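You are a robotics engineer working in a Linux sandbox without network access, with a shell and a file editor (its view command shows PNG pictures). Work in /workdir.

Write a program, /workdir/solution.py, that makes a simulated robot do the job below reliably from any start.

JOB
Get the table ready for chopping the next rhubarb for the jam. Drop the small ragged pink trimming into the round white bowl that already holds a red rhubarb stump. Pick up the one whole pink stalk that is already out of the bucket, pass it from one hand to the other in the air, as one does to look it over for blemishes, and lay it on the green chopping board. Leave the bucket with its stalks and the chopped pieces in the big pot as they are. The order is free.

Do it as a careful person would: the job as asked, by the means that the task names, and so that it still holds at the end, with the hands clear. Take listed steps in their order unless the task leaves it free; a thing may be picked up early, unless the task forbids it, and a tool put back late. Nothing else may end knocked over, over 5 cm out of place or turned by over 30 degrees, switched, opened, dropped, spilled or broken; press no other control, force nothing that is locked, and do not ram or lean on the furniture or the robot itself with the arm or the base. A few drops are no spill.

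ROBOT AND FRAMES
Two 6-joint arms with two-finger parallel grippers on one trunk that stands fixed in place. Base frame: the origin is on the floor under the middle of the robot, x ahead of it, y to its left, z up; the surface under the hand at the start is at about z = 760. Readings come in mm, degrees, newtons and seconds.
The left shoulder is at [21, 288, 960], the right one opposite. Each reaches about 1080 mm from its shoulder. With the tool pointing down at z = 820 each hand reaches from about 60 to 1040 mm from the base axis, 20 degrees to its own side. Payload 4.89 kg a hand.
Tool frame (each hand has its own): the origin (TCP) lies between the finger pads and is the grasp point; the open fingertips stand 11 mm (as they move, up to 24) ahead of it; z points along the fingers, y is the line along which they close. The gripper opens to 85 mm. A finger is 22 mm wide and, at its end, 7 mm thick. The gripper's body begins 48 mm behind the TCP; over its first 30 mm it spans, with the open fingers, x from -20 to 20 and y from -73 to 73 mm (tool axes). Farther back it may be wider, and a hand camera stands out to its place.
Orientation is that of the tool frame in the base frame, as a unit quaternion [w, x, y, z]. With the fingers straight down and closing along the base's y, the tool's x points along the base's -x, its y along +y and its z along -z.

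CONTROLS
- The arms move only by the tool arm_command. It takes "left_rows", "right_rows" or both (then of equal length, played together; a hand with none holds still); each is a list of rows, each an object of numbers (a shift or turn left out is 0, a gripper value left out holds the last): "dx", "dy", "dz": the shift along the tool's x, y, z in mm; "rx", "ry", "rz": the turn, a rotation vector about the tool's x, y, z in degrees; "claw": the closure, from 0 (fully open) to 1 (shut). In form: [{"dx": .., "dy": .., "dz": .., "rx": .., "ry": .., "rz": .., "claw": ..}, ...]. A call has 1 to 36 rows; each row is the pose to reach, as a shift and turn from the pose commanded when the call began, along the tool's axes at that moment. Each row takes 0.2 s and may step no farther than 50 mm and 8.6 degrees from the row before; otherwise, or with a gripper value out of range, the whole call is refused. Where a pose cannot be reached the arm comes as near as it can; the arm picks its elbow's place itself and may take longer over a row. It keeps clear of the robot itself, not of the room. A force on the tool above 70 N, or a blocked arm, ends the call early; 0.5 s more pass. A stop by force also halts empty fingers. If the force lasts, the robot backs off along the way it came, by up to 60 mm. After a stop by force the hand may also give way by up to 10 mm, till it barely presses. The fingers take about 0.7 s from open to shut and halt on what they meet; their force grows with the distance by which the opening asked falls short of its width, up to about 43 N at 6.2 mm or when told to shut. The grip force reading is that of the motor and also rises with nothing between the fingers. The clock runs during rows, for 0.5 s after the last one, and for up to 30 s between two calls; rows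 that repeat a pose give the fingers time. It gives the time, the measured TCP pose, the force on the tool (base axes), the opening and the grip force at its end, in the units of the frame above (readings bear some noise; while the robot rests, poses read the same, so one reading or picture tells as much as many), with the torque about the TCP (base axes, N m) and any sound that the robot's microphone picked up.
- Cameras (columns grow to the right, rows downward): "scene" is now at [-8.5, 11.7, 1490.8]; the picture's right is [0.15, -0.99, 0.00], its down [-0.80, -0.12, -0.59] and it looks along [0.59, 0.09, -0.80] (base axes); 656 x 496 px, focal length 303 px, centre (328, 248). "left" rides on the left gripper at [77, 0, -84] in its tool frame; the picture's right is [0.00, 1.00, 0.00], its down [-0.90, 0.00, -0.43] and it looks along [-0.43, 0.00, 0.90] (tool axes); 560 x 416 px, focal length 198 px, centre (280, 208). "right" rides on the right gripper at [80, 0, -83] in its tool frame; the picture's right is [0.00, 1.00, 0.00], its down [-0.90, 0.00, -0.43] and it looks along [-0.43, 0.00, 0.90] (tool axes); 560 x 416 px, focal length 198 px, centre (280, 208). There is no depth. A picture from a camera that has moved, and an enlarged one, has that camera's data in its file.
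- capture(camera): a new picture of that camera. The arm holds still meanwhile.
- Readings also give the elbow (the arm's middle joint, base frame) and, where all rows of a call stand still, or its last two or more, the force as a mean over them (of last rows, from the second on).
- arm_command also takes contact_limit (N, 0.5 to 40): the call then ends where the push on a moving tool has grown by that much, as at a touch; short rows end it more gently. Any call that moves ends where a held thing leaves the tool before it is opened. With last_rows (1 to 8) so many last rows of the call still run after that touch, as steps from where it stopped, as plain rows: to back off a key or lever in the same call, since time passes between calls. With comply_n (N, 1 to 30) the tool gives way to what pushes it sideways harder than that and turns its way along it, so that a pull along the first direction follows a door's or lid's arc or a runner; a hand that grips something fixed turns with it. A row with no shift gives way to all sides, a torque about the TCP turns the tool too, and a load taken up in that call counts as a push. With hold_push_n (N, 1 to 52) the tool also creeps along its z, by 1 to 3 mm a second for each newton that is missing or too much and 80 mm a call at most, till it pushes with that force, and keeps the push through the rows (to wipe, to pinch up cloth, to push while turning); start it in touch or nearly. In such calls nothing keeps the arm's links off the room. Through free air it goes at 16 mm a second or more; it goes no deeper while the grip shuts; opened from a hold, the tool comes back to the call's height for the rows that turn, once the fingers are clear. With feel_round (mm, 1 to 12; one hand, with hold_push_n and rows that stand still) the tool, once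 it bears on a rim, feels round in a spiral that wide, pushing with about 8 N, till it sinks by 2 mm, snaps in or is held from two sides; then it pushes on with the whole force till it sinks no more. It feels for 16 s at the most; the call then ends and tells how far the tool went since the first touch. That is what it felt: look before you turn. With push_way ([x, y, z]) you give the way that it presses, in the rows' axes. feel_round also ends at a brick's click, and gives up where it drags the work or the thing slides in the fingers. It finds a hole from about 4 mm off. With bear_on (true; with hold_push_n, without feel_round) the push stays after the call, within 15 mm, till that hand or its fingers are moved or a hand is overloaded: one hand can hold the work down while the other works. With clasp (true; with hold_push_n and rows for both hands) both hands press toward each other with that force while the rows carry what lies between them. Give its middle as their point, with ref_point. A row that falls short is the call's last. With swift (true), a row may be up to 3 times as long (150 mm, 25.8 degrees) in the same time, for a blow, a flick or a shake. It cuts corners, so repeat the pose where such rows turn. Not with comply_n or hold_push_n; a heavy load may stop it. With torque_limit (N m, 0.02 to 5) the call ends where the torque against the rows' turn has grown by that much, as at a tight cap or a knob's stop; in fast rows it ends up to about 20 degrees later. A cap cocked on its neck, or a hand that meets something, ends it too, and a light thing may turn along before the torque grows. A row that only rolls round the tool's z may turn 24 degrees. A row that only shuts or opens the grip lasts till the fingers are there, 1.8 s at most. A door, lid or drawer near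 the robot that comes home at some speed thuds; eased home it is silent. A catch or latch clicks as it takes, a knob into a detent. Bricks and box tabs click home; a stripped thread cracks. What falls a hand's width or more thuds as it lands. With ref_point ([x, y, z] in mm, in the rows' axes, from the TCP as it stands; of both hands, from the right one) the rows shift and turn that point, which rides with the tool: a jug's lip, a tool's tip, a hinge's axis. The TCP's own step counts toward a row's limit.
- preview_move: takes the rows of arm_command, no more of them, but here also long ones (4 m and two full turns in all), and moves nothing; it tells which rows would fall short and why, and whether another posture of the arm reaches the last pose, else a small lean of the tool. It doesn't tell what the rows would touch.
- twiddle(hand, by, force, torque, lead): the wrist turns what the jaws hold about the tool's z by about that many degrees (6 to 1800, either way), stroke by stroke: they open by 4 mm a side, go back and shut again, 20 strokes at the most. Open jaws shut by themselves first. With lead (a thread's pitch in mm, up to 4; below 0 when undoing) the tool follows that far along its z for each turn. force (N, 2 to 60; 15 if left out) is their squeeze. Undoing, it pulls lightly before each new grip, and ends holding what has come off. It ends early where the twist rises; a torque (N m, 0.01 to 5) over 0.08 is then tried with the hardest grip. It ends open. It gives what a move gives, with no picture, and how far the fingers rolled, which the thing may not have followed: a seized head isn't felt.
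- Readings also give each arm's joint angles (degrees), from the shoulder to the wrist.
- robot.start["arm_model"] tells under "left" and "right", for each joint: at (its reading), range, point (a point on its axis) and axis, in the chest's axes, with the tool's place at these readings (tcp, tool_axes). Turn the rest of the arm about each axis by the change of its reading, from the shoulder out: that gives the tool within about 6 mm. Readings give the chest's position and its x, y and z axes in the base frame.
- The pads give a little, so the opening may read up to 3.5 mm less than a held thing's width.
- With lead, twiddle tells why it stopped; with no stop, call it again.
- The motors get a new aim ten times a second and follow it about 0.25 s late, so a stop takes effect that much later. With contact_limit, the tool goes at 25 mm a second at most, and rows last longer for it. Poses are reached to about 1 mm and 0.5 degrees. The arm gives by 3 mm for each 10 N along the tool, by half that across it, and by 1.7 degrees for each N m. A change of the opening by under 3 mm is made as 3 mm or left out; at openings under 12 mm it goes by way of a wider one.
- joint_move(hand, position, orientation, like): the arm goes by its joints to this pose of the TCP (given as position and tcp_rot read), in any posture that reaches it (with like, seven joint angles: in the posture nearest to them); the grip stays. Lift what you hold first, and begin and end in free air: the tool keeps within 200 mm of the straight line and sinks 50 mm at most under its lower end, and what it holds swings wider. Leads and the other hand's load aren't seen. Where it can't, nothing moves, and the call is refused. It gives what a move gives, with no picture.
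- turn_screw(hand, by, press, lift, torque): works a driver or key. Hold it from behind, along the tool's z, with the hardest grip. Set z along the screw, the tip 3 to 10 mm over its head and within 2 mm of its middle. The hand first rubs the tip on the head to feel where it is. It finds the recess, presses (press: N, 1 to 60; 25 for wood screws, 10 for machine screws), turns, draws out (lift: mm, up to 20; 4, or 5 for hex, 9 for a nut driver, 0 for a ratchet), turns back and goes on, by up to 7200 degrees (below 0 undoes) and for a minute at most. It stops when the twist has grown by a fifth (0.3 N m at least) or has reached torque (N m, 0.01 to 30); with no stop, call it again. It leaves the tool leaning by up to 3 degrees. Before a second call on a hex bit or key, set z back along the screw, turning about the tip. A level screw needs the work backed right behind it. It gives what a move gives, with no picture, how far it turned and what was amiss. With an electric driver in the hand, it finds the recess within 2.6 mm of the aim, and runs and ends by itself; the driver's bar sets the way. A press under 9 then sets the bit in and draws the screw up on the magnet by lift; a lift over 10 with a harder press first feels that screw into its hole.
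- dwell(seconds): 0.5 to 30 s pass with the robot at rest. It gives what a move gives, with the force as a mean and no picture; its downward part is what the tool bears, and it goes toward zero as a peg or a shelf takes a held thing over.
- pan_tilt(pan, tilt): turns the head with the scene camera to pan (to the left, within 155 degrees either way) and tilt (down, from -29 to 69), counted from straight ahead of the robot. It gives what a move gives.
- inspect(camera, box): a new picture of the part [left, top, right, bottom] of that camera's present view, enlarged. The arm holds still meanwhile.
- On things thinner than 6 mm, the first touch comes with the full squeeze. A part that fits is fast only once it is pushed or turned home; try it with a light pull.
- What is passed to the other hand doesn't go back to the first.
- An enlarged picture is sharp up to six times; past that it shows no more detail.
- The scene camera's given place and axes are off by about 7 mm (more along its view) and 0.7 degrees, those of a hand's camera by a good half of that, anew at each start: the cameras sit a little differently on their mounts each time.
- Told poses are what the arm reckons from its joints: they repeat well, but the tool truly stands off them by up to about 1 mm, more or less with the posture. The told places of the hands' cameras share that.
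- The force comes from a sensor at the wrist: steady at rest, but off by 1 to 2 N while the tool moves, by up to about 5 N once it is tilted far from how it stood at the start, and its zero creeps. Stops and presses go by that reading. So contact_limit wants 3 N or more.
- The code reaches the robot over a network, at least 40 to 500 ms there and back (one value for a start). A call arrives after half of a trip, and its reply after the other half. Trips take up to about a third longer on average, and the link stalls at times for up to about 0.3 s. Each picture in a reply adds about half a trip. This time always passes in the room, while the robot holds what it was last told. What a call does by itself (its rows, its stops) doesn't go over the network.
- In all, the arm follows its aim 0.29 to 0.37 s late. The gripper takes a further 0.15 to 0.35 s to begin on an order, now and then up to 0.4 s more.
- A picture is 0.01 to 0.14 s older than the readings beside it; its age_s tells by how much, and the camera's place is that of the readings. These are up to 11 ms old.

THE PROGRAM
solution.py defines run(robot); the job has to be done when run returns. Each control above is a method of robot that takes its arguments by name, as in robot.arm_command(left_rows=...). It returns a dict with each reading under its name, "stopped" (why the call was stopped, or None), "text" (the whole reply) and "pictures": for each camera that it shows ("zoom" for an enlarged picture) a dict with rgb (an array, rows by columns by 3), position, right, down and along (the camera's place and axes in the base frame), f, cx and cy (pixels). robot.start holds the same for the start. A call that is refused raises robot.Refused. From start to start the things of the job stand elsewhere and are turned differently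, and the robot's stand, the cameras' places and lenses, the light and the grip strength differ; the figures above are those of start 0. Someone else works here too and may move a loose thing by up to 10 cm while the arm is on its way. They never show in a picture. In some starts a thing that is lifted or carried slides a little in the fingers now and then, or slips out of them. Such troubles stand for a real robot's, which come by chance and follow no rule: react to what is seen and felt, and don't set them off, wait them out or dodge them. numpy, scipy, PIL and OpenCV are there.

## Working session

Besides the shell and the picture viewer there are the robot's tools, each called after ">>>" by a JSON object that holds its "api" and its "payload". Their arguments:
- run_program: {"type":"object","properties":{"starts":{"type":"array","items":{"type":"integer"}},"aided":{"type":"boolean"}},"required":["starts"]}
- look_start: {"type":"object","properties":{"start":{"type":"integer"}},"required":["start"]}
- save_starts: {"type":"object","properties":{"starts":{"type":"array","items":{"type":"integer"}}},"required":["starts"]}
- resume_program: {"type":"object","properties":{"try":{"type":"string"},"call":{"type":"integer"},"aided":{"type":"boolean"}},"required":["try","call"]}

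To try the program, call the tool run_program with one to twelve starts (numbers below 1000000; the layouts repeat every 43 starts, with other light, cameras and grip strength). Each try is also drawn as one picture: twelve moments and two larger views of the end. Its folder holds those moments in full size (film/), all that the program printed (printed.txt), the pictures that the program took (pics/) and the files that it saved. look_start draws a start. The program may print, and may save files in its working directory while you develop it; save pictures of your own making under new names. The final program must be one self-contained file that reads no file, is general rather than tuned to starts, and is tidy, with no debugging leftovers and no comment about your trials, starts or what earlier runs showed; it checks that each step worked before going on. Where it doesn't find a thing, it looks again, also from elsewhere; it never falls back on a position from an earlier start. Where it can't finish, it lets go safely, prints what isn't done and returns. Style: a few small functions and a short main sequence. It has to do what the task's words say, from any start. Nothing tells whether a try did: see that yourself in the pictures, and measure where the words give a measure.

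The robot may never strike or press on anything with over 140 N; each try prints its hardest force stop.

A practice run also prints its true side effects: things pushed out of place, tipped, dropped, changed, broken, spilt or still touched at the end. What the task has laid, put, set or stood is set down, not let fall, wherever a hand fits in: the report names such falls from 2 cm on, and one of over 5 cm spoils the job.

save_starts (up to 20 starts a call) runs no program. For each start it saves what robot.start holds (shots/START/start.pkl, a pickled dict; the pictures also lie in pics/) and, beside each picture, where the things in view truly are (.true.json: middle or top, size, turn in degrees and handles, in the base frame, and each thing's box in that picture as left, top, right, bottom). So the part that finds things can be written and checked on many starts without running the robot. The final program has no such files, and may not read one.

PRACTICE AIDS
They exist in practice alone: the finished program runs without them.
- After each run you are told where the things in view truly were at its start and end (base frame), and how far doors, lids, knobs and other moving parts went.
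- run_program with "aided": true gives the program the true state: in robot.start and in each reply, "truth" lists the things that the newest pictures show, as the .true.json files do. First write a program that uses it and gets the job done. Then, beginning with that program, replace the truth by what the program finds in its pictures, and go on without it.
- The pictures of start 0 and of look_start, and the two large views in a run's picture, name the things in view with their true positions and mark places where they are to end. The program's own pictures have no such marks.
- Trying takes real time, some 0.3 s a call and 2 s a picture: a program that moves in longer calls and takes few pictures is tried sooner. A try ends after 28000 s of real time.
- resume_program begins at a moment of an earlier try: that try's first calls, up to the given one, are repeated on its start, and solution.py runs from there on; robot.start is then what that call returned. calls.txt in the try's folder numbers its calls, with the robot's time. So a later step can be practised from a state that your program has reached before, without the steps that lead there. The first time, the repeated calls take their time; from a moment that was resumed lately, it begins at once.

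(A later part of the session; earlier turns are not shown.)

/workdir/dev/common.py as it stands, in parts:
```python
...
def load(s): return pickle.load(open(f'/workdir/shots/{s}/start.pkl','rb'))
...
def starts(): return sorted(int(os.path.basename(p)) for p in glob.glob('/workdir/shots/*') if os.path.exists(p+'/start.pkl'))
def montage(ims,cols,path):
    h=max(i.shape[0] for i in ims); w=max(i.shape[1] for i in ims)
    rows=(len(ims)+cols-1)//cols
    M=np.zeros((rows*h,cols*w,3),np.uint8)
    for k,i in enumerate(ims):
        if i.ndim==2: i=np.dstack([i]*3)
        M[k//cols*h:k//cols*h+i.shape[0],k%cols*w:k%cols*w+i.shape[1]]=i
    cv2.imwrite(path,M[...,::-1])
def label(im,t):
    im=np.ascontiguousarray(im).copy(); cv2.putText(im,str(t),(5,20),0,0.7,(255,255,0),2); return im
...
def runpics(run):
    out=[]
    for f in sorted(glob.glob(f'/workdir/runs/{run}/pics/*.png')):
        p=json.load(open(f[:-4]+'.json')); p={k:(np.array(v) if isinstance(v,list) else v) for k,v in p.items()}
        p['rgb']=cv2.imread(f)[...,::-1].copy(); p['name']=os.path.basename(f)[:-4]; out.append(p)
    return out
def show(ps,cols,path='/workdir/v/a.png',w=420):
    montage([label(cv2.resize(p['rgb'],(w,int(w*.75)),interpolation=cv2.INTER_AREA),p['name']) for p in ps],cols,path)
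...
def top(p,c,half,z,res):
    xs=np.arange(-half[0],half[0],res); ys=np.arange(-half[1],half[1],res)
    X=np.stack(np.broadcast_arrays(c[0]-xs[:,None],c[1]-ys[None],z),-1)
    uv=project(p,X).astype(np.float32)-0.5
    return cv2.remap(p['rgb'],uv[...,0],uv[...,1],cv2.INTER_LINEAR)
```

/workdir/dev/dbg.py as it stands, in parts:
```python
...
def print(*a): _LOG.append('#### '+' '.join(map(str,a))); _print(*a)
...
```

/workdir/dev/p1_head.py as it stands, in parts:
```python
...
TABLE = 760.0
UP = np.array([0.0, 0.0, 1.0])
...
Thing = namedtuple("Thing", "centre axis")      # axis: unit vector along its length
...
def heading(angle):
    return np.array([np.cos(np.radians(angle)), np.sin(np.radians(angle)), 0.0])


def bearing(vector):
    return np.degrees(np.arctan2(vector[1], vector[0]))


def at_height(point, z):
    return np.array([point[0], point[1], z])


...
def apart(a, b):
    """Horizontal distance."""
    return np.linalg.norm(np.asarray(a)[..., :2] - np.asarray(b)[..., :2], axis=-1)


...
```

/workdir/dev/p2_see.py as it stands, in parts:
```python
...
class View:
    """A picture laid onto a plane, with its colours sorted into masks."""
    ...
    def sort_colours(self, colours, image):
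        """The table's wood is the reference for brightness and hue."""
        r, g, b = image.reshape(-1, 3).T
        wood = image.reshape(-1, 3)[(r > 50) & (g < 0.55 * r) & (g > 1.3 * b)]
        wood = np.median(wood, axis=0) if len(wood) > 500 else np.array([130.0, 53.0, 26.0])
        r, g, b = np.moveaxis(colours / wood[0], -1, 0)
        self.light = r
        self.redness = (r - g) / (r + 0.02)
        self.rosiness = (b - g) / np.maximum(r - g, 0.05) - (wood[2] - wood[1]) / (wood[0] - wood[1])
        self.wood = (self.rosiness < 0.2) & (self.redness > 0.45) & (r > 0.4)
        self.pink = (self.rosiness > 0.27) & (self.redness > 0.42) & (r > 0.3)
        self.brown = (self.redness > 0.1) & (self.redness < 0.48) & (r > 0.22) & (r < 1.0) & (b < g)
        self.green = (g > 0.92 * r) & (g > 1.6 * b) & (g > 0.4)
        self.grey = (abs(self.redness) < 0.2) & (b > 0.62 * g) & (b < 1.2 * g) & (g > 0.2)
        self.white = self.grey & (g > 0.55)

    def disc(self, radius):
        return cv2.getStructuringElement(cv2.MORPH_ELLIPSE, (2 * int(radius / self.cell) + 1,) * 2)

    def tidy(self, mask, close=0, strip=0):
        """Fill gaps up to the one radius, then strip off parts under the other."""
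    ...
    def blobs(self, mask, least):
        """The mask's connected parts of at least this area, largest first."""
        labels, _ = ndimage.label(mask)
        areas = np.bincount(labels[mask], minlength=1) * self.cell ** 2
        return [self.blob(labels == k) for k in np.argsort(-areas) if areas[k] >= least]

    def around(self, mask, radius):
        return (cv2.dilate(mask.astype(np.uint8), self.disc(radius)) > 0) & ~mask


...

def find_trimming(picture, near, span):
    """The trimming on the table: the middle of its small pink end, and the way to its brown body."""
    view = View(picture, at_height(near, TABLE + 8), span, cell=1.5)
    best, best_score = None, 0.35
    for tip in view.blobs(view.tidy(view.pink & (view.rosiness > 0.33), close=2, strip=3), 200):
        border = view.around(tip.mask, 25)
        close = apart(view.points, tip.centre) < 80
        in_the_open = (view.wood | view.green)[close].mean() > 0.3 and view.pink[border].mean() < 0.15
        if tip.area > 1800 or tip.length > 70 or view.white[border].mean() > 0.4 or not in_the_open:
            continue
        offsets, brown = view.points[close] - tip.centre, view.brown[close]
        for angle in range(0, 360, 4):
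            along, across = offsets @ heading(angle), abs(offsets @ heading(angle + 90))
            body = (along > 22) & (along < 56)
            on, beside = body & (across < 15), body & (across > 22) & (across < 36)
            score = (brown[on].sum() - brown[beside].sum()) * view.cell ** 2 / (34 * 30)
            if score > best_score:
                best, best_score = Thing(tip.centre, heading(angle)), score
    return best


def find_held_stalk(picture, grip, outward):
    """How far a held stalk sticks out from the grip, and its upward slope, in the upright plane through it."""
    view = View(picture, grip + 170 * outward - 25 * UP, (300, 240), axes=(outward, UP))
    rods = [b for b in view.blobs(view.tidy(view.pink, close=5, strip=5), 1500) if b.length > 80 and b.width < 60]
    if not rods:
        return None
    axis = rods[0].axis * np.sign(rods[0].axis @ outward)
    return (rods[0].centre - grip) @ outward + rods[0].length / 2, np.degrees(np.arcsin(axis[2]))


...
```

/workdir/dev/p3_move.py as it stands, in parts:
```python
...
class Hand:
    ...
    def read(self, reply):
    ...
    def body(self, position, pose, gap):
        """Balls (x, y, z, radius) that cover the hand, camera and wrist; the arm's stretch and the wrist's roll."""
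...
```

View /workdir/v/a.png

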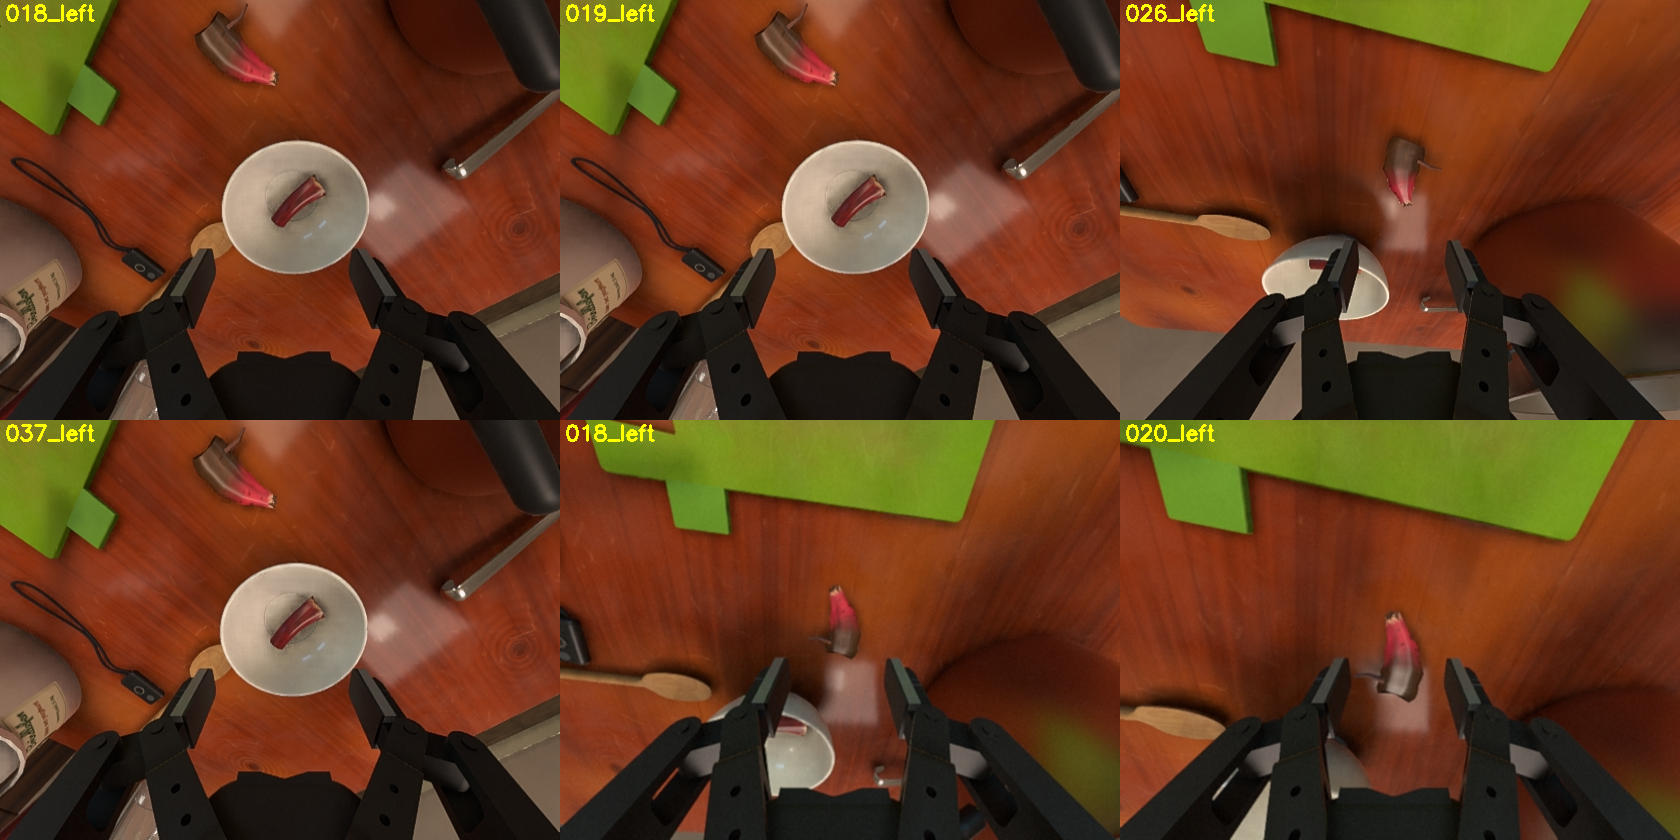

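```bash
cd /workdir/dev; cat > data.py <<'E'
from common import *
import re
def dataset(pattern='*'):
    """(name, picture, truth dict) for each picture of the logged runs"""
    out=[]
    for f in sorted(glob.glob(f'/workdir/runs/{pattern}/log.txt')):
        r=f.split('/')[-2]
        if r[:3] in('009','010','011'): continue
        ps=[p for p in runpics(r) if not p['name'].startswith('000')]
        L=open(f).read().split('\n')
        idx=[i for i,l in enumerate(L) if re.match(r'\d+ (capture|inspect)',l)]
        if len(idx)!=len(ps): print('skip',r,len(idx),len(ps)); continue
        T={}
        for p,i in zip(ps,idx):
            for m in re.finditer(r'<(\w+) \[(.*?)\] y(\S+) t(\S+)>',L[i]):
                T[m.group(1)]=(np.array(m.group(2).split(),float),float(m.group(3)),float(m.group(4)))
            calls=[]
            for l in L[i+1:]:
                if not l.startswith('   '): break
                calls.append(l.strip())
            out.append((r[4:]+'/'+r[:3]+'/'+p['name'],p,dict(T),calls))
    return out
E
cat > t.py <<'E'
from data import *
exec(open('p1_head.py').read()+open('p2_see.py').read())
D=dataset()
print(len(D))
sel=[d for d in D if d[0] in('start86/014/015_scene','start86/014/026_left','start115/014/020_left','start110/014/015_scene','start56/013/022_left','start9/012/039_left')]
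print([d[0] for d in sel])
ims=[]
for n,p,T,c in sel:
    ctr=T['trimming'][0]
    im=top(p,ctr,(90,90),768,0.75)
    image=np.asarray(p['rgb'],np.float32)
    r,g,b=image.reshape(-1,3).T
    wood=np.median(image.reshape(-1,3)[(r > 50) & (g < 0.55 * r) & (g > 1.3 * b)],axis=0)
    sm=cv2.GaussianBlur(im.astype(np.float32),(0,0),1.5)
    lin=(sm/wood[0])**2.2; w=(wood/wood[0])**2.2
    c1=(lin[...,0]-lin[...,1])/(w[0]-w[1]); c2=(lin[...,2]-lin[...,1])/np.maximum(lin[...,0]-lin[...,1],0.05)-(w[2]-w[1])/(w[0]-w[1])
    v=View(p,np.r_[ctr[:2],768],(180,180),cell=0.75)
    old=np.dstack([v.pink&(v.rosiness>.33),v.brown,v.pink])[::-1,::-1]*255
    f=lambda a,lo,hi:cv2.applyColorMap(np.clip((a-lo)/(hi-lo)*255,0,255).astype(np.uint8),cv2.COLORMAP_JET)[...,::-1]
    ims+=[label(im,n[5:]),old.astype(np.uint8),f(c1,0,2),f(c2,-.3,.3)]
montage(ims,4,'/workdir/v/a.png')
E
python t.py
```

```text
1062
['start9/012/039_left', 'start115/014/020_left', 'start86/014/026_left']
```

View /workdir/v/a.png

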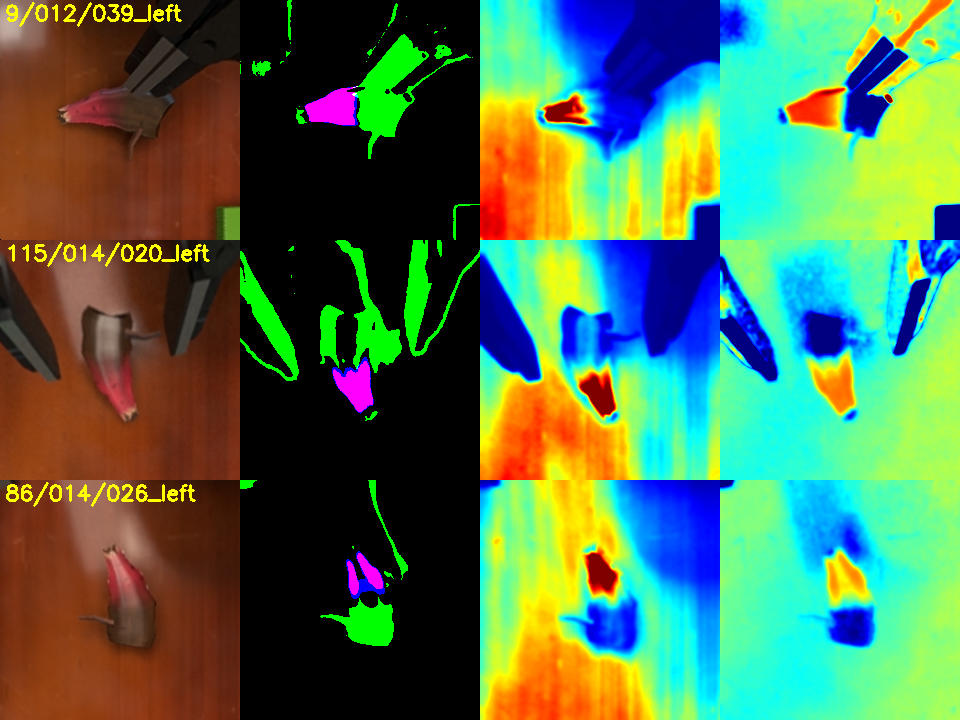

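>>> {"api": "save_starts", "payload": {"starts": [129,131,132,133,136,138,141,143,146,148,150,153,155,158,160,172,174,181,196,201]}}

```text
shots/129: start.pkl, pics/000_scene.true.json, pics/000_right.true.json, pics/000_left.true.json
shots/131: start.pkl, pics/000_scene.true.json, pics/000_right.true.json, pics/000_left.true.json
shots/132: start.pkl, pics/000_scene.true.json, pics/000_right.true.json, pics/000_left.true.json
shots/133: start.pkl, pics/000_scene.true.json, pics/000_right.true.json, pics/000_left.true.json
shots/136: start.pkl, pics/000_scene.true.json, pics/000_right.true.json, pics/000_left.true.json
shots/138: start.pkl, pics/000_scene.true.json, pics/000_right.true.json, pics/000_left.true.json
shots/141: start.pkl, pics/000_scene.true.json, pics/000_right.true.json, pics/000_left.true.json
shots/143: start.pkl, pics/000_scene.true.json, pics/000_right.true.json, pics/000_left.true.json
shots/146: start.pkl, pics/000_scene.true.json, pics/000_right.true.json, pics/000_left.true.json
shots/148: start.pkl, pics/000_scene.true.json, pics/000_right.true.json, pics/000_left.true.json
start 150: the simulator could not run this start; take another
shots/153: start.pkl, pics/000_scene.true.json, pics/000_right.true.json, pics/000_left.true.json
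shots/155: start.pkl, pics/000_scene.true.json, pics/000_right.true.json, pics/000_left.true.json
shots/158: start.pkl, pics/000_scene.true.json, pics/000_right.true.json, pics/000_left.true.json
shots/160: start.pkl, pics/000_scene.true.json, pics/000_right.true.json, pics/000_left.true.json
shots/172: start.pkl, pics/000_scene.true.json, pics/000_right.true.json, pics/000_left.true.json
shots/174: start.pkl, pics/000_scene.true.json, pics/000_right.true.json, pics/000_left.true.json
shots/181: start.pkl, pics/000_scene.true.json, pics/000_right.true.json, pics/000_left.true.json
shots/196: start.pkl, pics/000_scene.true.json, pics/000_right.true.json, pics/000_left.true.json
shots/201: start.pkl, pics/000_scene.true.json, pics/000_right.true.json, pics/000_left.true.json
```

>>> {"api": "save_starts", "payload": {"starts": [215,217,218,222,227,228,233,234,239,244,258,260,265,272,275,282,287,288,301,330]}}

```text
shots/215: start.pkl, pics/000_scene.true.json, pics/000_right.true.json, pics/000_left.true.json
shots/217: start.pkl, pics/000_scene.true.json, pics/000_right.true.json, pics/000_left.true.json
shots/218: start.pkl, pics/000_scene.true.json, pics/000_right.true.json, pics/000_left.true.json
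shots/222: start.pkl, pics/000_scene.true.json, pics/000_right.true.json, pics/000_left.true.json
shots/227: start.pkl, pics/000_scene.true.json, pics/000_right.true.json, pics/000_left.true.json
shots/228: start.pkl, pics/000_scene.true.json, pics/000_right.true.json, pics/000_left.true.json
shots/233: start.pkl, pics/000_scene.true.json, pics/000_right.true.json, pics/000_left.true.json
shots/234: start.pkl, pics/000_scene.true.json, pics/000_right.true.json, pics/000_left.true.json
shots/239: start.pkl, pics/000_scene.true.json, pics/000_right.true.json, pics/000_left.true.json
shots/244: start.pkl, pics/000_scene.true.json, pics/000_right.true.json, pics/000_left.true.json
shots/258: start.pkl, pics/000_scene.true.json, pics/000_right.true.json, pics/000_left.true.json
shots/260: start.pkl, pics/000_scene.true.json, pics/000_right.true.json, pics/000_left.true.json
shots/265: start.pkl, pics/000_scene.true.json, pics/000_right.true.json, pics/000_left.true.json
shots/272: start.pkl, pics/000_scene.true.json, pics/000_right.true.json, pics/000_left.true.json
shots/275: start.pkl, pics/000_scene.true.json, pics/000_right.true.json, pics/000_left.true.json
shots/282: start.pkl, pics/000_scene.true.json, pics/000_right.true.json, pics/000_left.true.json
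shots/287: start.pkl, pics/000_scene.true.json, pics/000_right.true.json, pics/000_left.true.json
shots/288: start.pkl, pics/000_scene.true.json, pics/000_right.true.json, pics/000_left.true.json
shots/301: start.pkl, pics/000_scene.true.json, pics/000_right.true.json, pics/000_left.true.json
shots/330: start.pkl, pics/000_scene.true.json, pics/000_right.true.json, pics/000_left.true.json
```

```bash
cd /workdir/dev; cat > tset.py <<'E'
from data import *
import pickle
S=[]
for n,p,T,c in dataset():
    if 'trimming' not in T: continue
    ctr,yaw,tilt=T['trimming']
    if any(x.startswith('find_trimming') for x in c) or (n.endswith('scene') and any(x.startswith('find_pot') for x in c)):
        S.append((n,p,ctr,yaw,tilt))
for s in starts():
    st=load(s)
    for cam in ('scene','left','right'):
        t=[t for t in json.load(open(f'/workdir/shots/{s}/pics/000_{cam}.true.json'))['things'] if t['name']=='rhubarb trimming']
        if t: S.append((f's{s}_{cam}',{k:(np.array(v) if isinstance(v,(list,tuple)) else v) for k,v in st['pictures'][cam].items()},np.array(t[0]['centre']),t[0]['yaw'],3))
pickle.dump(S,open('/tmp/tset.pkl','wb')); print(len(S))
E
python tset.py; cat > t.py <<'E'
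from common import *
S=pickle.load(open('/tmp/tset.pkl','rb'))
rng=np.random.default_rng(1)
sel=[s for s in S if s[2][2]<775 and s[0].endswith('scene')]
sel=[sel[i] for i in rng.choice(len(sel),24,replace=False)]+[s for s in S if s[0].startswith(('start86','start110')) and s[0].endswith('scene')][:16:4]
sel2=[s for s in S if s[2][2]<775 and not s[0].endswith('scene')]
sel+=[sel2[i] for i in rng.choice(len(sel2),22,replace=False)]
ims=[]
for n,p,ctr,yaw,t in sel:
    image=cv2.GaussianBlur(np.asarray(p['rgb'],np.float32),(0,0),0.8)
    r,g,b=image.reshape(-1,3).T
    wood=np.median(image.reshape(-1,3)[(r > 50) & (g < 0.55 * r) & (g > 1.3 * b)],axis=0)
    sm=top(dict(p,rgb=image),ctr,(72,72),768,1.0)
    lin=(sm/wood[0])**2.2; w=(wood/wood[0])**2.2
    c2=(lin[...,2]-lin[...,1])/np.maximum(lin[...,0]-lin[...,1],0.05)-(w[2]-w[1])/(w[0]-w[1])
    f=lambda a,lo,hi:cv2.applyColorMap(np.clip((a-lo)/(hi-lo)*255,0,255).astype(np.uint8),cv2.COLORMAP_JET)[...,::-1]
    im=top(p,ctr,(72,72),768,1.0).copy(); cv2.putText(im,n.replace('start','')[:9],(2,12),0,0.45,(255,255,0),1)
    ims+=[im,f(c2,-.3,.3)]
montage(ims,10,'/workdir/v/a.png')
E
python t.py
```

```text
548
```

View /workdir/v/a.png

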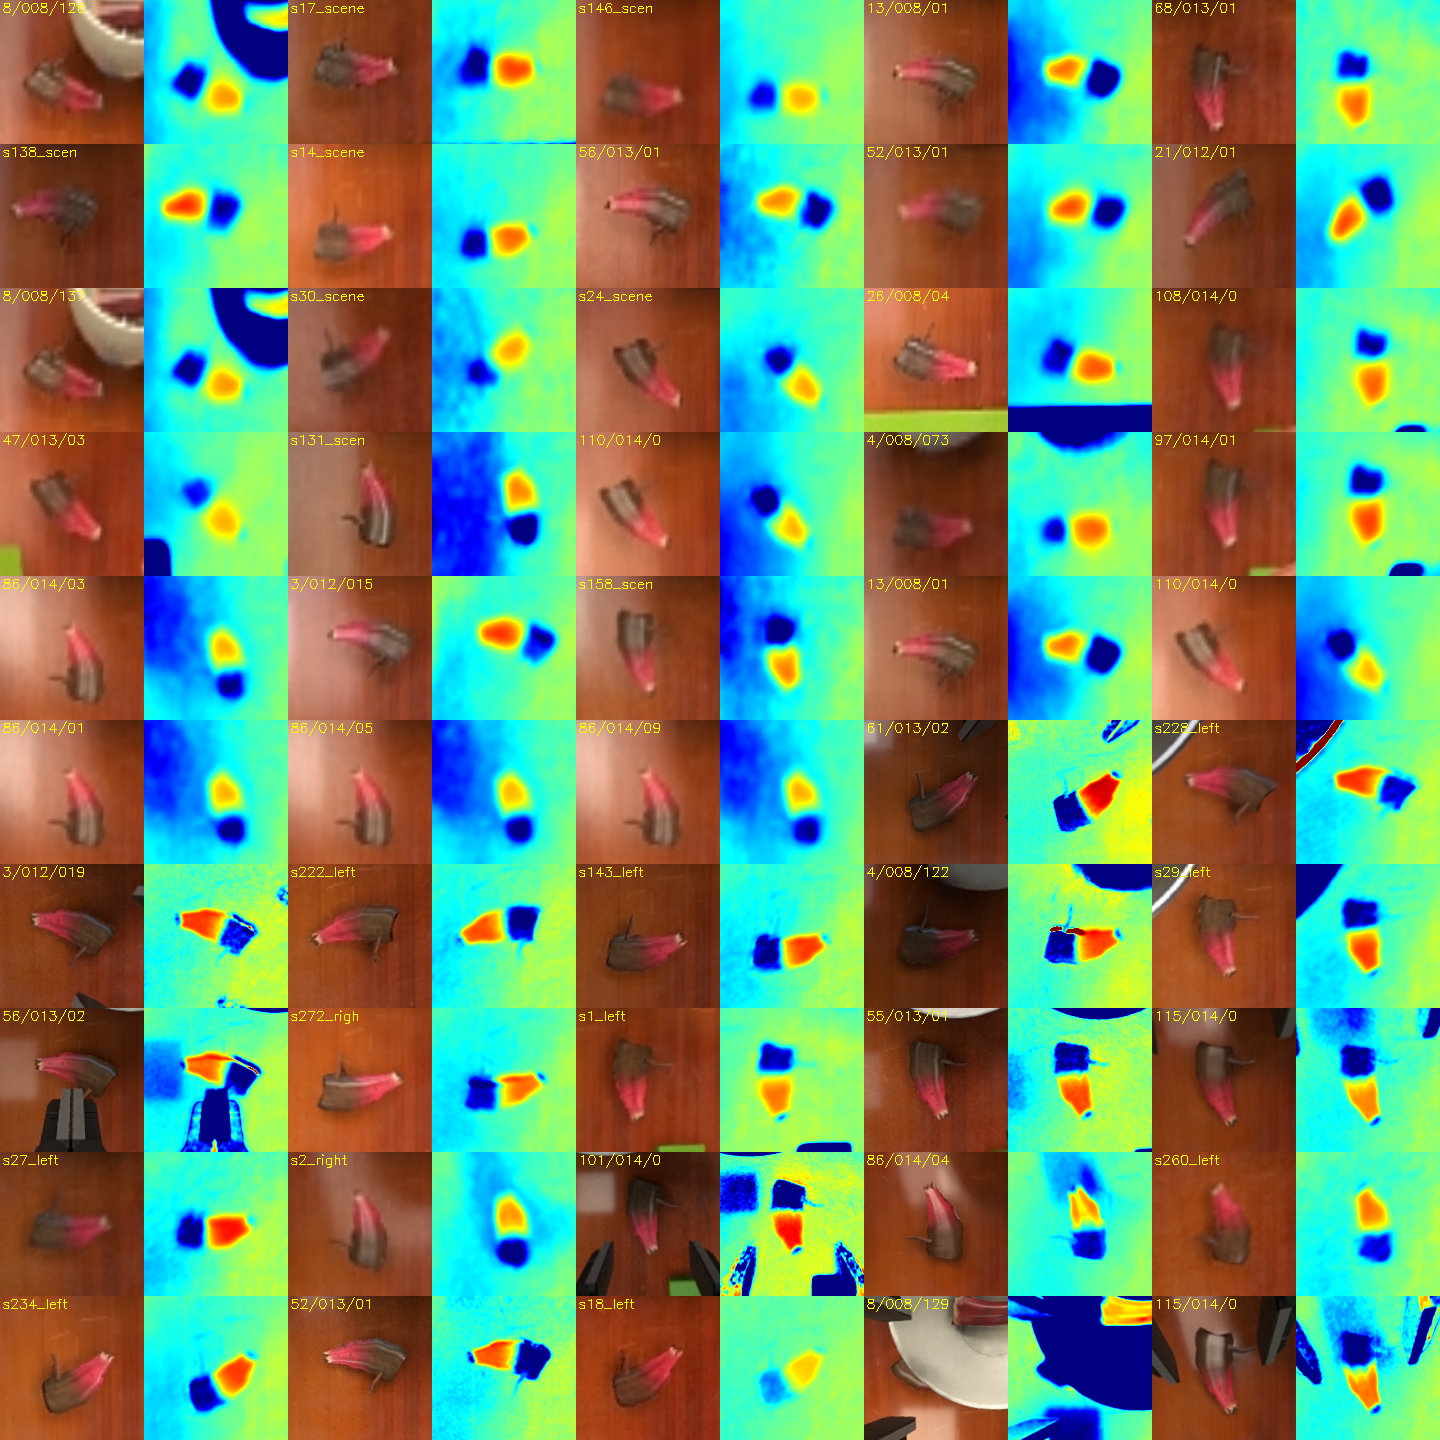

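```bash
cd /workdir/dev; cp p2_see.py p2_old.py; python - <<'E'
s=open('p2_see.py').read()
s=s.replace("""        self.white = self.grey & (g > 0.55)
""","""        self.white = self.grey & (g > 0.55)
        # Glare adds white to the linear colours, which leaves their differences as they are.
        r, g, b, wood = r ** 2.2, g ** 2.2, b ** 2.2, (wood / wood[0]) ** 2.2
        self.chroma = (r - g) / (wood[0] - wood[1])
        self.tint = (b - g) / np.maximum(r - g, 0.05) - (wood[2] - wood[1]) / (wood[0] - wood[1])
""")
s=s.replace("""    def disc(self, radius):""","""    def blur(self, values, radius):
        return cv2.GaussianBlur(values.astype(np.float32), (0, 0), radius / self.cell)

    def disc(self, radius):""")
a=s.index("def find_trimming("); b=s.index("def find_held_stalk(")
s=s[:a]+'''def find_trimming(picture, near, span):
    """The trimming on the table: the middle of its small pink end, and the way to its brown body."""
    view = View(picture, at_height(near, TABLE + 8), span, cell=1.5)
    tint = np.clip(view.tint, -0.05, 0.2) * (view.chroma > 0.2)
    pink = view.blur(tint, 3) - view.blur(tint, 30) > 0.055
    brown = (view.tint < -0.12) & (view.chroma < 0.7) & (view.redness > 0.1) & (view.light > 0.2)
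    best, best_score = None, 0.3
    for tip in view.blobs(pink, 200):
        close = apart(view.points, tip.centre) < 80
        in_the_open = (view.green | (view.chroma > 0.15) & (abs(view.tint + 0.1) < 0.16))[close].mean() > 0.4
        if tip.area > 1500 or tip.length > 60 or view.white[view.around(tip.mask, 25)].mean() > 0.4 or not in_the_open:
            continue
        offsets = view.points[close] - tip.centre
        for angle in range(0, 360, 3):
            along, across = offsets @ heading(angle), abs(offsets @ heading(angle + 90))
            weights = ((along > 24) & (along < 54)) * np.clip(1.5 - across / 14, -0.4, 1) * (across < 36)
            score = weights[brown[close]].sum() / weights[weights > 0].sum()
            if score > best_score:
                best, best_score = Thing(tip.centre, heading(angle)), score
    global DBG; DBG = (best_score, pink, brown)
    return best


'''+s[b:]
open('p2_see.py','w').write(s)
E
cat > ev2.py <<'E'
from common import *
import sys
from multiprocessing import Pool
cv2.setNumThreads(1)
exec(open('p1_head.py').read()+open(sys.argv[1]).read())
S=pickle.load(open('/tmp/tset.pkl','rb'))
def one(i):
    n,p,c,yaw,t=S[i]
    head=n.endswith(('scene','zoom'))
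    r=find_trimming(p,[600,0],(950,1600)) if head else find_trimming(p,c,(500,500))
    sc=globals().get('DBG',[0])[0]
    if r is None: return (n,c[2]<775,head,None,sc)
    ax=heading(yaw-86); e=r.centre-(c-21*ax)
    return (n,c[2]<775,head,(e@ax,e@np.cross(UP,ax),(bearing(r.axis)-yaw+86+180)%360-180),sc)
with Pool(8) as P: R=P.map(one,range(len(S)))
for head in (True,False):
    on=[r for r in R if r[1] and r[2]==head]
    E=np.array([r[3] for r in on if r[3] is not None]); ok=(abs(E)<[45,45,20]).all(1)
    print('head' if head else 'hand',len(on),'found',len(E),'good',ok.sum(),'mean',E[ok].mean(0).round(1),'sd',E[ok].std(0).round(1),'max',abs(E[ok]).max(0).round(), 'score pct',np.percentile([r[4] for r in on if r[3] is not None],[0,2,10,50]).round(2))
    print('  missed',' '.join(r[0].replace('start','') for r in on if r[3] is None)[:1100])
    print('  bad',[(r[0].replace('start',''),np.round(r[3]).tolist(),round(float(r[4]),2)) for r in on if r[3] is not None and not (abs(np.array(r[3]))<[45,45,20]).all()][:12])
print('in bowl/air:',sum(not r[1] for r in R),'found',[(r[0],np.round(r[3]).tolist(),round(float(r[4]),2)) for r in R if not r[1] and r[3] is not None][:20])
E
nproc; time python ev2.py p2_old.py; python ev2.py p2_see.py
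```

```text
2
head 230 found 212 good 209 mean [ 5.5 10.6 -1.8] sd [9.  9.5 2.8] max [27. 29.  8.] score pct [0. 0. 0. 0.]
  missed 110/014/011_scene 110/014/013_scene 110/014/022_scene 86/014/012_scene 86/014/014_scene 86/014/031_scene 86/014/033_scene 86/014/050_scene 86/014/052_scene 86/014/069_scene 86/014/071_scene 86/014/091_scene 86/014/093_scene 86/014/111_scene 86/014/113_scene 86/014/130_scene s136_scene s265_scene
  bad [('4/008/116_scene', [13.0, 26.0, -33.0], 0.0), ('s244_scene', [16.0, 1.0, -35.0], 0.0), ('s282_scene', [0.0, -435.0, -54.0], 0.0)]
hand 279 found 259 good 251 mean [ 6.2  8.5 -1.2] sd [4.4 3.6 3.9] max [17. 21. 19.] score pct [0. 0. 0. 0.]
  missed 8/008/096_left 8/008/107_left 8/008/118_left 8/008/129_left 8/008/140_left 56/013/025_left 86/014/026_left 86/014/045_left 86/014/064_left 86/014/085_left 86/014/106_left 86/014/126_left s11_right s12_right s18_left s131_right s136_right s138_right s265_right s288_right
  bad [('9/012/039_left', [0.0, 7.0, 22.0], 0.0), ('115/014/020_left', [-1.0, 5.0, -39.0], 0.0), ('115/014/035_left', [-0.0, 6.0, -35.0], 0.0), ('115/014/050_left', [-0.0, 6.0, -35.0], 0.0), ('115/014/065_left', [-1.0, 6.0, -35.0], 0.0), ('115/014/080_left', [-0.0, 6.0, -35.0], 0.0), ('115/014/095_left', [-1.0, 6.0, -35.0], 0.0), ('s181_right', [10.0, 9.0, 99.0], 0.0)]
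in bowl/air: 39 found [('start105/014/043_scene', [-166.0, 271.0, 175.0], 0.0)]
head 230 found 230 good 226 mean [ 7.7 10.9 -1.4] sd [9.4 9.2 2.5] max [29. 28.  9.] score pct [0.37 0.62 0.66 0.79]
  missed 
  bad [('47/013/032_scene', [-109.0, -454.0, -96.0], 0.74), ('s18_scene', [34.0, -258.0, -17.0], 0.77), ('s228_scene', [-215.0, 215.0, -147.0], 0.81), ('s275_scene', [-403.0, -315.0, -143.0], 0.89)]
hand 279 found 273 good 271 mean [ 7.9  8.8 -0.8] sd [4.3 3.5 2.9] max [21. 22. 19.] score pct [0.45 0.67 0.76 0.83]
  missed 8/008/096_left 8/008/107_left 8/008/118_left 8/008/129_left 8/008/140_left s18_right
  bad [('4/008/021_left', [-2.0, 186.0, 135.0], 0.78), ('s24_left', [186.0, 136.0, -123.0], 0.87)]
in bowl/air: 39 found [('start21/012/044_scene', [66.0, 203.0, -14.0], 0.41), ('start4/012/059_scene', [214.0, 10.0, 1.0], 0.3), ('start48/012/045_scene', [49.0, 165.0, 108.0], 0.59), ('start59/013/042_scene', [435.0, 285.0, 79.0], 0.38), ('start108/014/043_scene', [91.0, 145.0, 16.0], 0.35)]
real	0m38.041s
user	1m12.565s
sys	0m2.155s
<string>:238: RuntimeWarning: invalid value encountered in scalar divide
<string>:238: RuntimeWarning: invalid value encountered in scalar divide
<string>:238: RuntimeWarning: divide by zero encountered in scalar divide
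<string>:238: RuntimeWarning: invalid value encountered in scalar divide
<string>:238: RuntimeWarning: invalid value encountered in scalar divide
<string>:238: RuntimeWarning: invalid value encountered in scalar divide
<string>:238: RuntimeWarning: invalid value encountered in scalar divide
<string>:238: RuntimeWarning: divide by zero encountered in scalar divide
<string>:238: RuntimeWarning: invalid value encountered in scalar divide
```

```bash
cd /workdir/dev; cat > t.py <<'E'
from common import *
import sys
exec(open('p1_head.py').read()+open('p2_see.py').read())
S=pickle.load(open('/tmp/tset.pkl','rb'))
names=sys.argv[1:]
ims=[]
for n,p,c,yaw,t in S:
    if n.replace('start','') not in names: continue
    head=n.endswith(('scene','zoom'))
    r=find_trimming(p,[600,0],(950,1600)) if head else find_trimming(p,c,(500,500))
    ctr=c if r is None else r.centre
    v=View(p,at_height(ctr,768),(216,216),cell=1.5)
    tint = np.clip(v.tint, -0.05, 0.2) * (v.chroma > 0.2)
    f=lambda a,lo,hi:cv2.applyColorMap(np.clip((a-lo)/(hi-lo)*255,0,255).astype(np.uint8),cv2.COLORMAP_JET)[::-1,::-1,::-1]
    im=top(p,ctr,(108,108),768,1.5).copy(); cv2.putText(im,n.replace('start','')[:14],(2,12),0,0.45,(255,255,0),1)
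    ims+=[im,f(v.tint,-.3,.3),f(v.chroma,0,2)]
montage(ims,9,'/workdir/v/a.png')
E
python t.py 47/013/032_scene s18_scene s228_scene s275_scene 4/008/021_left s24_left s18_right 21/012/044_scene 4/012/059_scene 48/012/045_scene 59/013/042_scene 108/014/043_scene
```

```text
<string>:238: RuntimeWarning: invalid value encountered in scalar divide
```

View /workdir/v/a.png

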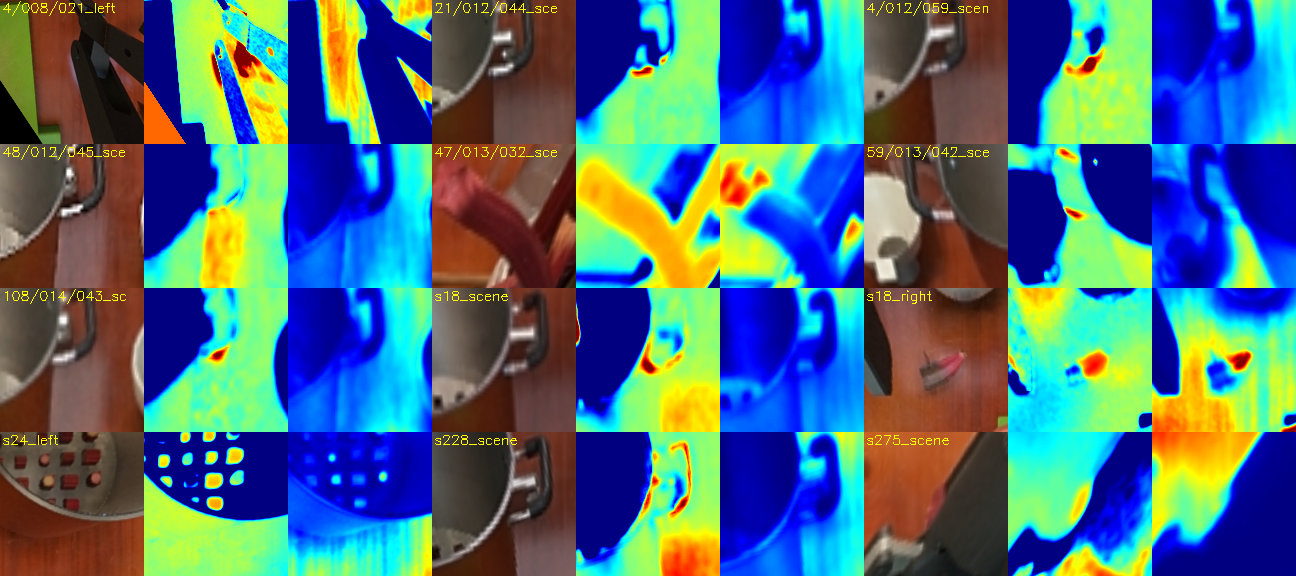

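```bash
cd /workdir/dev; cat > t.py <<'E'
from common import *
import sys
from multiprocessing import Pool
cv2.setNumThreads(1)
exec(open('p1_head.py').read()+open('p2_see.py').read())
S=pickle.load(open('/tmp/tset.pkl','rb'))
def one(i):
    n,p,c,yaw,t=S[i]
    head=n.endswith(('scene','zoom'))
    near,span=([600,0],(950,1600)) if head else (c,(800,800))
    view = View(p, at_height(near, TABLE + 8), span, cell=1.5)
    tint = np.clip(view.tint, -0.05, 0.2) * (view.chroma > 0.2)
    pink = view.blur(tint, 3) - view.blur(tint, 30) > 0.055
    brown = (view.tint < -0.12) & (view.chroma < 0.7) & (view.redness > 0.1) & (view.light > 0.2)
    table=(view.green | (view.chroma > 0.1) & (abs(view.tint + 0.1) < 0.2))
    out=[]
    for tip in view.blobs(pink, 150):
        if tip.area>2000 or tip.length>75: continue
        close = apart(view.points, tip.centre) < 80
        offsets = view.points[close] - tip.centre
        best=(-9,0,0)
        for angle in range(0, 360, 6):
            along, across = offsets @ heading(angle), abs(offsets @ heading(angle + 90))
            weights = ((along > 24) & (along < 54)) * np.clip(1.5 - across / 14, -0.6, 1) * (across < 40)
            score = weights[brown[close]].sum() / 280
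            if score>best[0]: best=(score,angle)
        mid=tip.centre+18*heading(best[1]); d=apart(view.points,mid)
        ring=(d>45)&(d<70)
        true=c[2]<775 and apart(tip.centre,c-21*heading(yaw-86))<45
        out.append((n,true,[tip.area,tip.length,tip.width,np.percentile(view.chroma[tip.mask],75),np.median(view.tint[tip.mask]),table[ring].mean(),view.white[view.around(tip.mask, 25)].mean(),pink[ring].mean(),best[0]]))
    return out
with Pool(2) as P: R=sum(P.map(one,range(len(S))),[])
pickle.dump(R,open('/tmp/cands.pkl','wb'))
E
python t.py; cat > t2.py <<'E'
import pickle,numpy as np
np.set_printoptions(precision=2,suppress=True,linewidth=200)
R=pickle.load(open('/tmp/cands.pkl','rb'))
T=np.array([r[2] for r in R if r[1]]); print(len(T),'area len wid chroma tint open white pinkring score')
print(np.percentile(T,[0,1,5,50,95,99,100],axis=0))
F=[r for r in R if not r[1] and r[2][-1]>0.2 and r[2][5]>0.4 and r[2][3]>0.4 and r[2][0]>220]
print(len(F))
for r in sorted(F,key=lambda r:-r[2][-1])[:32]: print(r[0][:24].ljust(24),np.array(r[2]))
print('weak true')
for r in R:
    if r[1] and (r[2][-1]<0.45 or r[2][5]<0.6 or r[2][3]<0.6 or r[2][0]<350): print(r[0][:24].ljust(24),np.array(r[2]))
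E
python t2.py
```

```text
504 area len wid chroma tint open white pinkring score
[[ 337.5    25.79   14.9     0.52    0.07    0.52    0.      0.      0.34]
 [ 686.38   30.92   22.43    0.98    0.08    0.75    0.      0.      0.63]
 [ 738.34   33.09   24.12    1.08    0.09    0.84    0.      0.      0.86]
 [ 937.12   37.68   27.04    2.12    0.13    1.      0.      0.      1.08]
 [1080.     43.84   30.73    2.82    0.19    1.      0.06    0.      1.22]
 [1129.3    47.92   31.73    3.64    0.22    1.      0.18    0.      1.25]
 [1280.25   49.     32.42    3.96    0.27    1.      0.32    0.      1.3 ]]
147
s275_scene               [598.5   51.81  12.42   0.87   0.09   0.49   0.     0.     1.19]
s13_right                [454.5   62.58   7.66   0.95   0.07   0.67   0.16   0.05   1.16]
s265_right               [258.75  28.85   9.71   0.62   0.11   0.71   0.     0.     1.15]
s196_left                [337.5   46.45   8.07   0.63   0.09   0.64   0.28   0.     1.14]
start68/013/019_left     [846.    48.49  20.93   1.29   0.24   0.67   0.01   0.02   1.11]
s26_left                 [220.5   16.61  13.5    0.69   0.11   0.54   0.77   0.01   1.08]
start4/008/039_left      [735.75  66.96  11.91   1.2    0.22   0.53   0.     0.05   1.04]
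start4/008/021_left      [551.25  57.84  10.07   1.19   0.2    0.53   0.     0.05   1.04]
s23_right                [1181.25   60.04   22.73    1.79    0.21    0.79    0.      0.01    0.98]
start47/013/032_scene    [996.75  57.29  19.89   0.57   0.13   0.56   0.01   0.11   0.96]
s1_right                 [387.    46.33  10.01   0.65   0.1    0.75   0.     0.     0.93]
s30_scene                [753.75  36.55  22.54   0.73   0.09   0.42   0.14   0.     0.92]
s146_scene               [675.    52.84  13.99   0.61   0.05   0.41   0.59   0.     0.91]
s22_right                [371.25  44.29   9.6    0.55   0.12   0.78   0.     0.     0.89]
s14_left                 [245.25  18.06  14.73   0.72   0.1    0.52   0.58   0.01   0.87]
s258_right               [281.25  38.75   8.39   1.33   0.08   0.84   0.     0.     0.85]
start47/013/032_scene    [846.    57.42  16.12   0.63   0.05   0.44   0.57   0.     0.83]
start47/013/062_scene    [1431.     71.59   29.99    0.49    0.13    0.61    0.01    0.07    0.81]
s12_right                [679.5   64.2   11.43   0.48   0.11   0.57   0.     0.     0.8 ]
s258_right               [479.25  56.23   9.35   0.77   0.09   0.91   0.07   0.01   0.8 ]
start47/013/015_scene    [875.25  57.43  16.53   0.63   0.06   0.44   0.58   0.     0.79]
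s136_scene               [850.5   59.37  15.51   0.66   0.06   0.51   0.59   0.     0.78]
start47/013/013_scene    [859.5   58.78  15.91   0.63   0.06   0.44   0.58   0.     0.76]
s153_right               [373.5   24.22  16.51   0.56   0.11   0.52   0.66   0.04   0.75]
start6/012/020_left      [549.    49.92  11.57   1.43   0.18   0.43   0.01   0.     0.71]
s217_scene               [1017.     58.58   19.37    0.54    0.1     0.44    0.79    0.      0.69]
start44/013/019_left     [787.5   65.07  13.67   1.59   0.26   0.55   0.03   0.     0.68]
s11_left                 [765.    57.06  14.06   1.33   0.14   0.55   0.05   0.     0.67]
s217_right               [627.75  65.74  11.01   0.67   0.12   0.75   0.     0.     0.66]
s275_scene               [632.25  52.83  13.88   0.55   0.06   0.41   0.66   0.     0.63]
s1_scene                 [992.25  59.11  17.64   0.58   0.08   0.44   0.68   0.     0.63]
start25/008/022_left     [1759.5    69.97   30.23    1.03    0.5     0.77    0.01    0.      0.62]
weak true
start4/008/128_left      [801.    37.37  25.03   0.52   0.16   0.52   0.31   0.     0.97]
start56/013/025_left     [337.5   25.79  14.9    3.44   0.14   0.67   0.15   0.     0.56]
start69/013/019_left     [573.75  27.95  22.67   2.08   0.18   0.53   0.22   0.     0.73]
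s18_scene                [947.25  37.15  26.62   2.11   0.11   1.     0.     0.     0.34]
s18_right                [1246.5    42.53   32.42    1.82    0.16    1.      0.03    0.      0.38]
```

```bash
cd /workdir/dev; cat > t2.py <<'E'
import pickle,numpy as np
np.set_printoptions(precision=2,suppress=True,linewidth=200)
R=pickle.load(open('/tmp/cands.pkl','rb'))
def ok(f): a,l,w,c,t,o,wh,pr,s=f; return a>300 and l<53 and w>14 and c>0.5 and o>0.5 and wh<0.4
def q(f): a,l,w,c,t,o,wh,pr,s=f; return min(s,1)*o*min(c,1)
print('true rejected',[(r[0],np.array(r[2])) for r in R if r[1] and not ok(r[2])])
print(sorted(round(q(r[2]),2) for r in R if r[1])[:20])
F=[r for r in R if not r[1] and ok(r[2]) and q(r[2])>0.05]
for r in sorted(F,key=lambda r:-q(r[2]))[:22]: print(r[0][:24].ljust(24),np.array(r[2]),round(q(r[2]),2))
E
python t2.py; python - <<'E'
import sys; sys.path.insert(0,'/workdir/dev')
from common import *
ps=[p for p in runpics('013_start68') if p['name']=='019_left']+[p for p in runpics('013_start44') if p['name']=='019_left']
ps.append(dict(load(23)['pictures']['right'],name='s23r'))
show(ps,3,w=560)
E
```

```text
true rejected []
[np.float64(0.26), np.float64(0.34), np.float64(0.38), np.float64(0.38), np.float64(0.39), np.float64(0.48), np.float64(0.55), np.float64(0.56), np.float64(0.6), np.float64(0.67), np.float64(0.69), np.float64(0.71), np.float64(0.71), np.float64(0.71), np.float64(0.74), np.float64(0.74), np.float64(0.74), np.float64(0.75), np.float64(0.76), np.float64(0.76)]
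start68/013/019_left     [846.    48.49  20.93   1.29   0.24   0.67   0.01   0.02   1.11] 0.67
s196_scene               [630.    37.43  18.04   0.7    0.14   0.53   0.01   0.02   0.51] 0.19
start48/012/022_left     [380.25  28.78  14.04   0.85   0.09   0.74   0.03   0.     0.27] 0.17
start27/012/018_left     [393.75  25.57  16.25   1.12   0.12   0.99   0.     0.     0.14] 0.13
s282_scene               [686.25  34.    21.76   0.62   0.15   0.64   0.     0.09   0.32] 0.13
start47/013/036_left     [591.75  41.92  17.87   1.4    0.1    0.55   0.01   0.     0.15] 0.08
s27_right                [357.75  23.89  16.45   0.88   0.08   0.67   0.28   0.     0.12] 0.07
```

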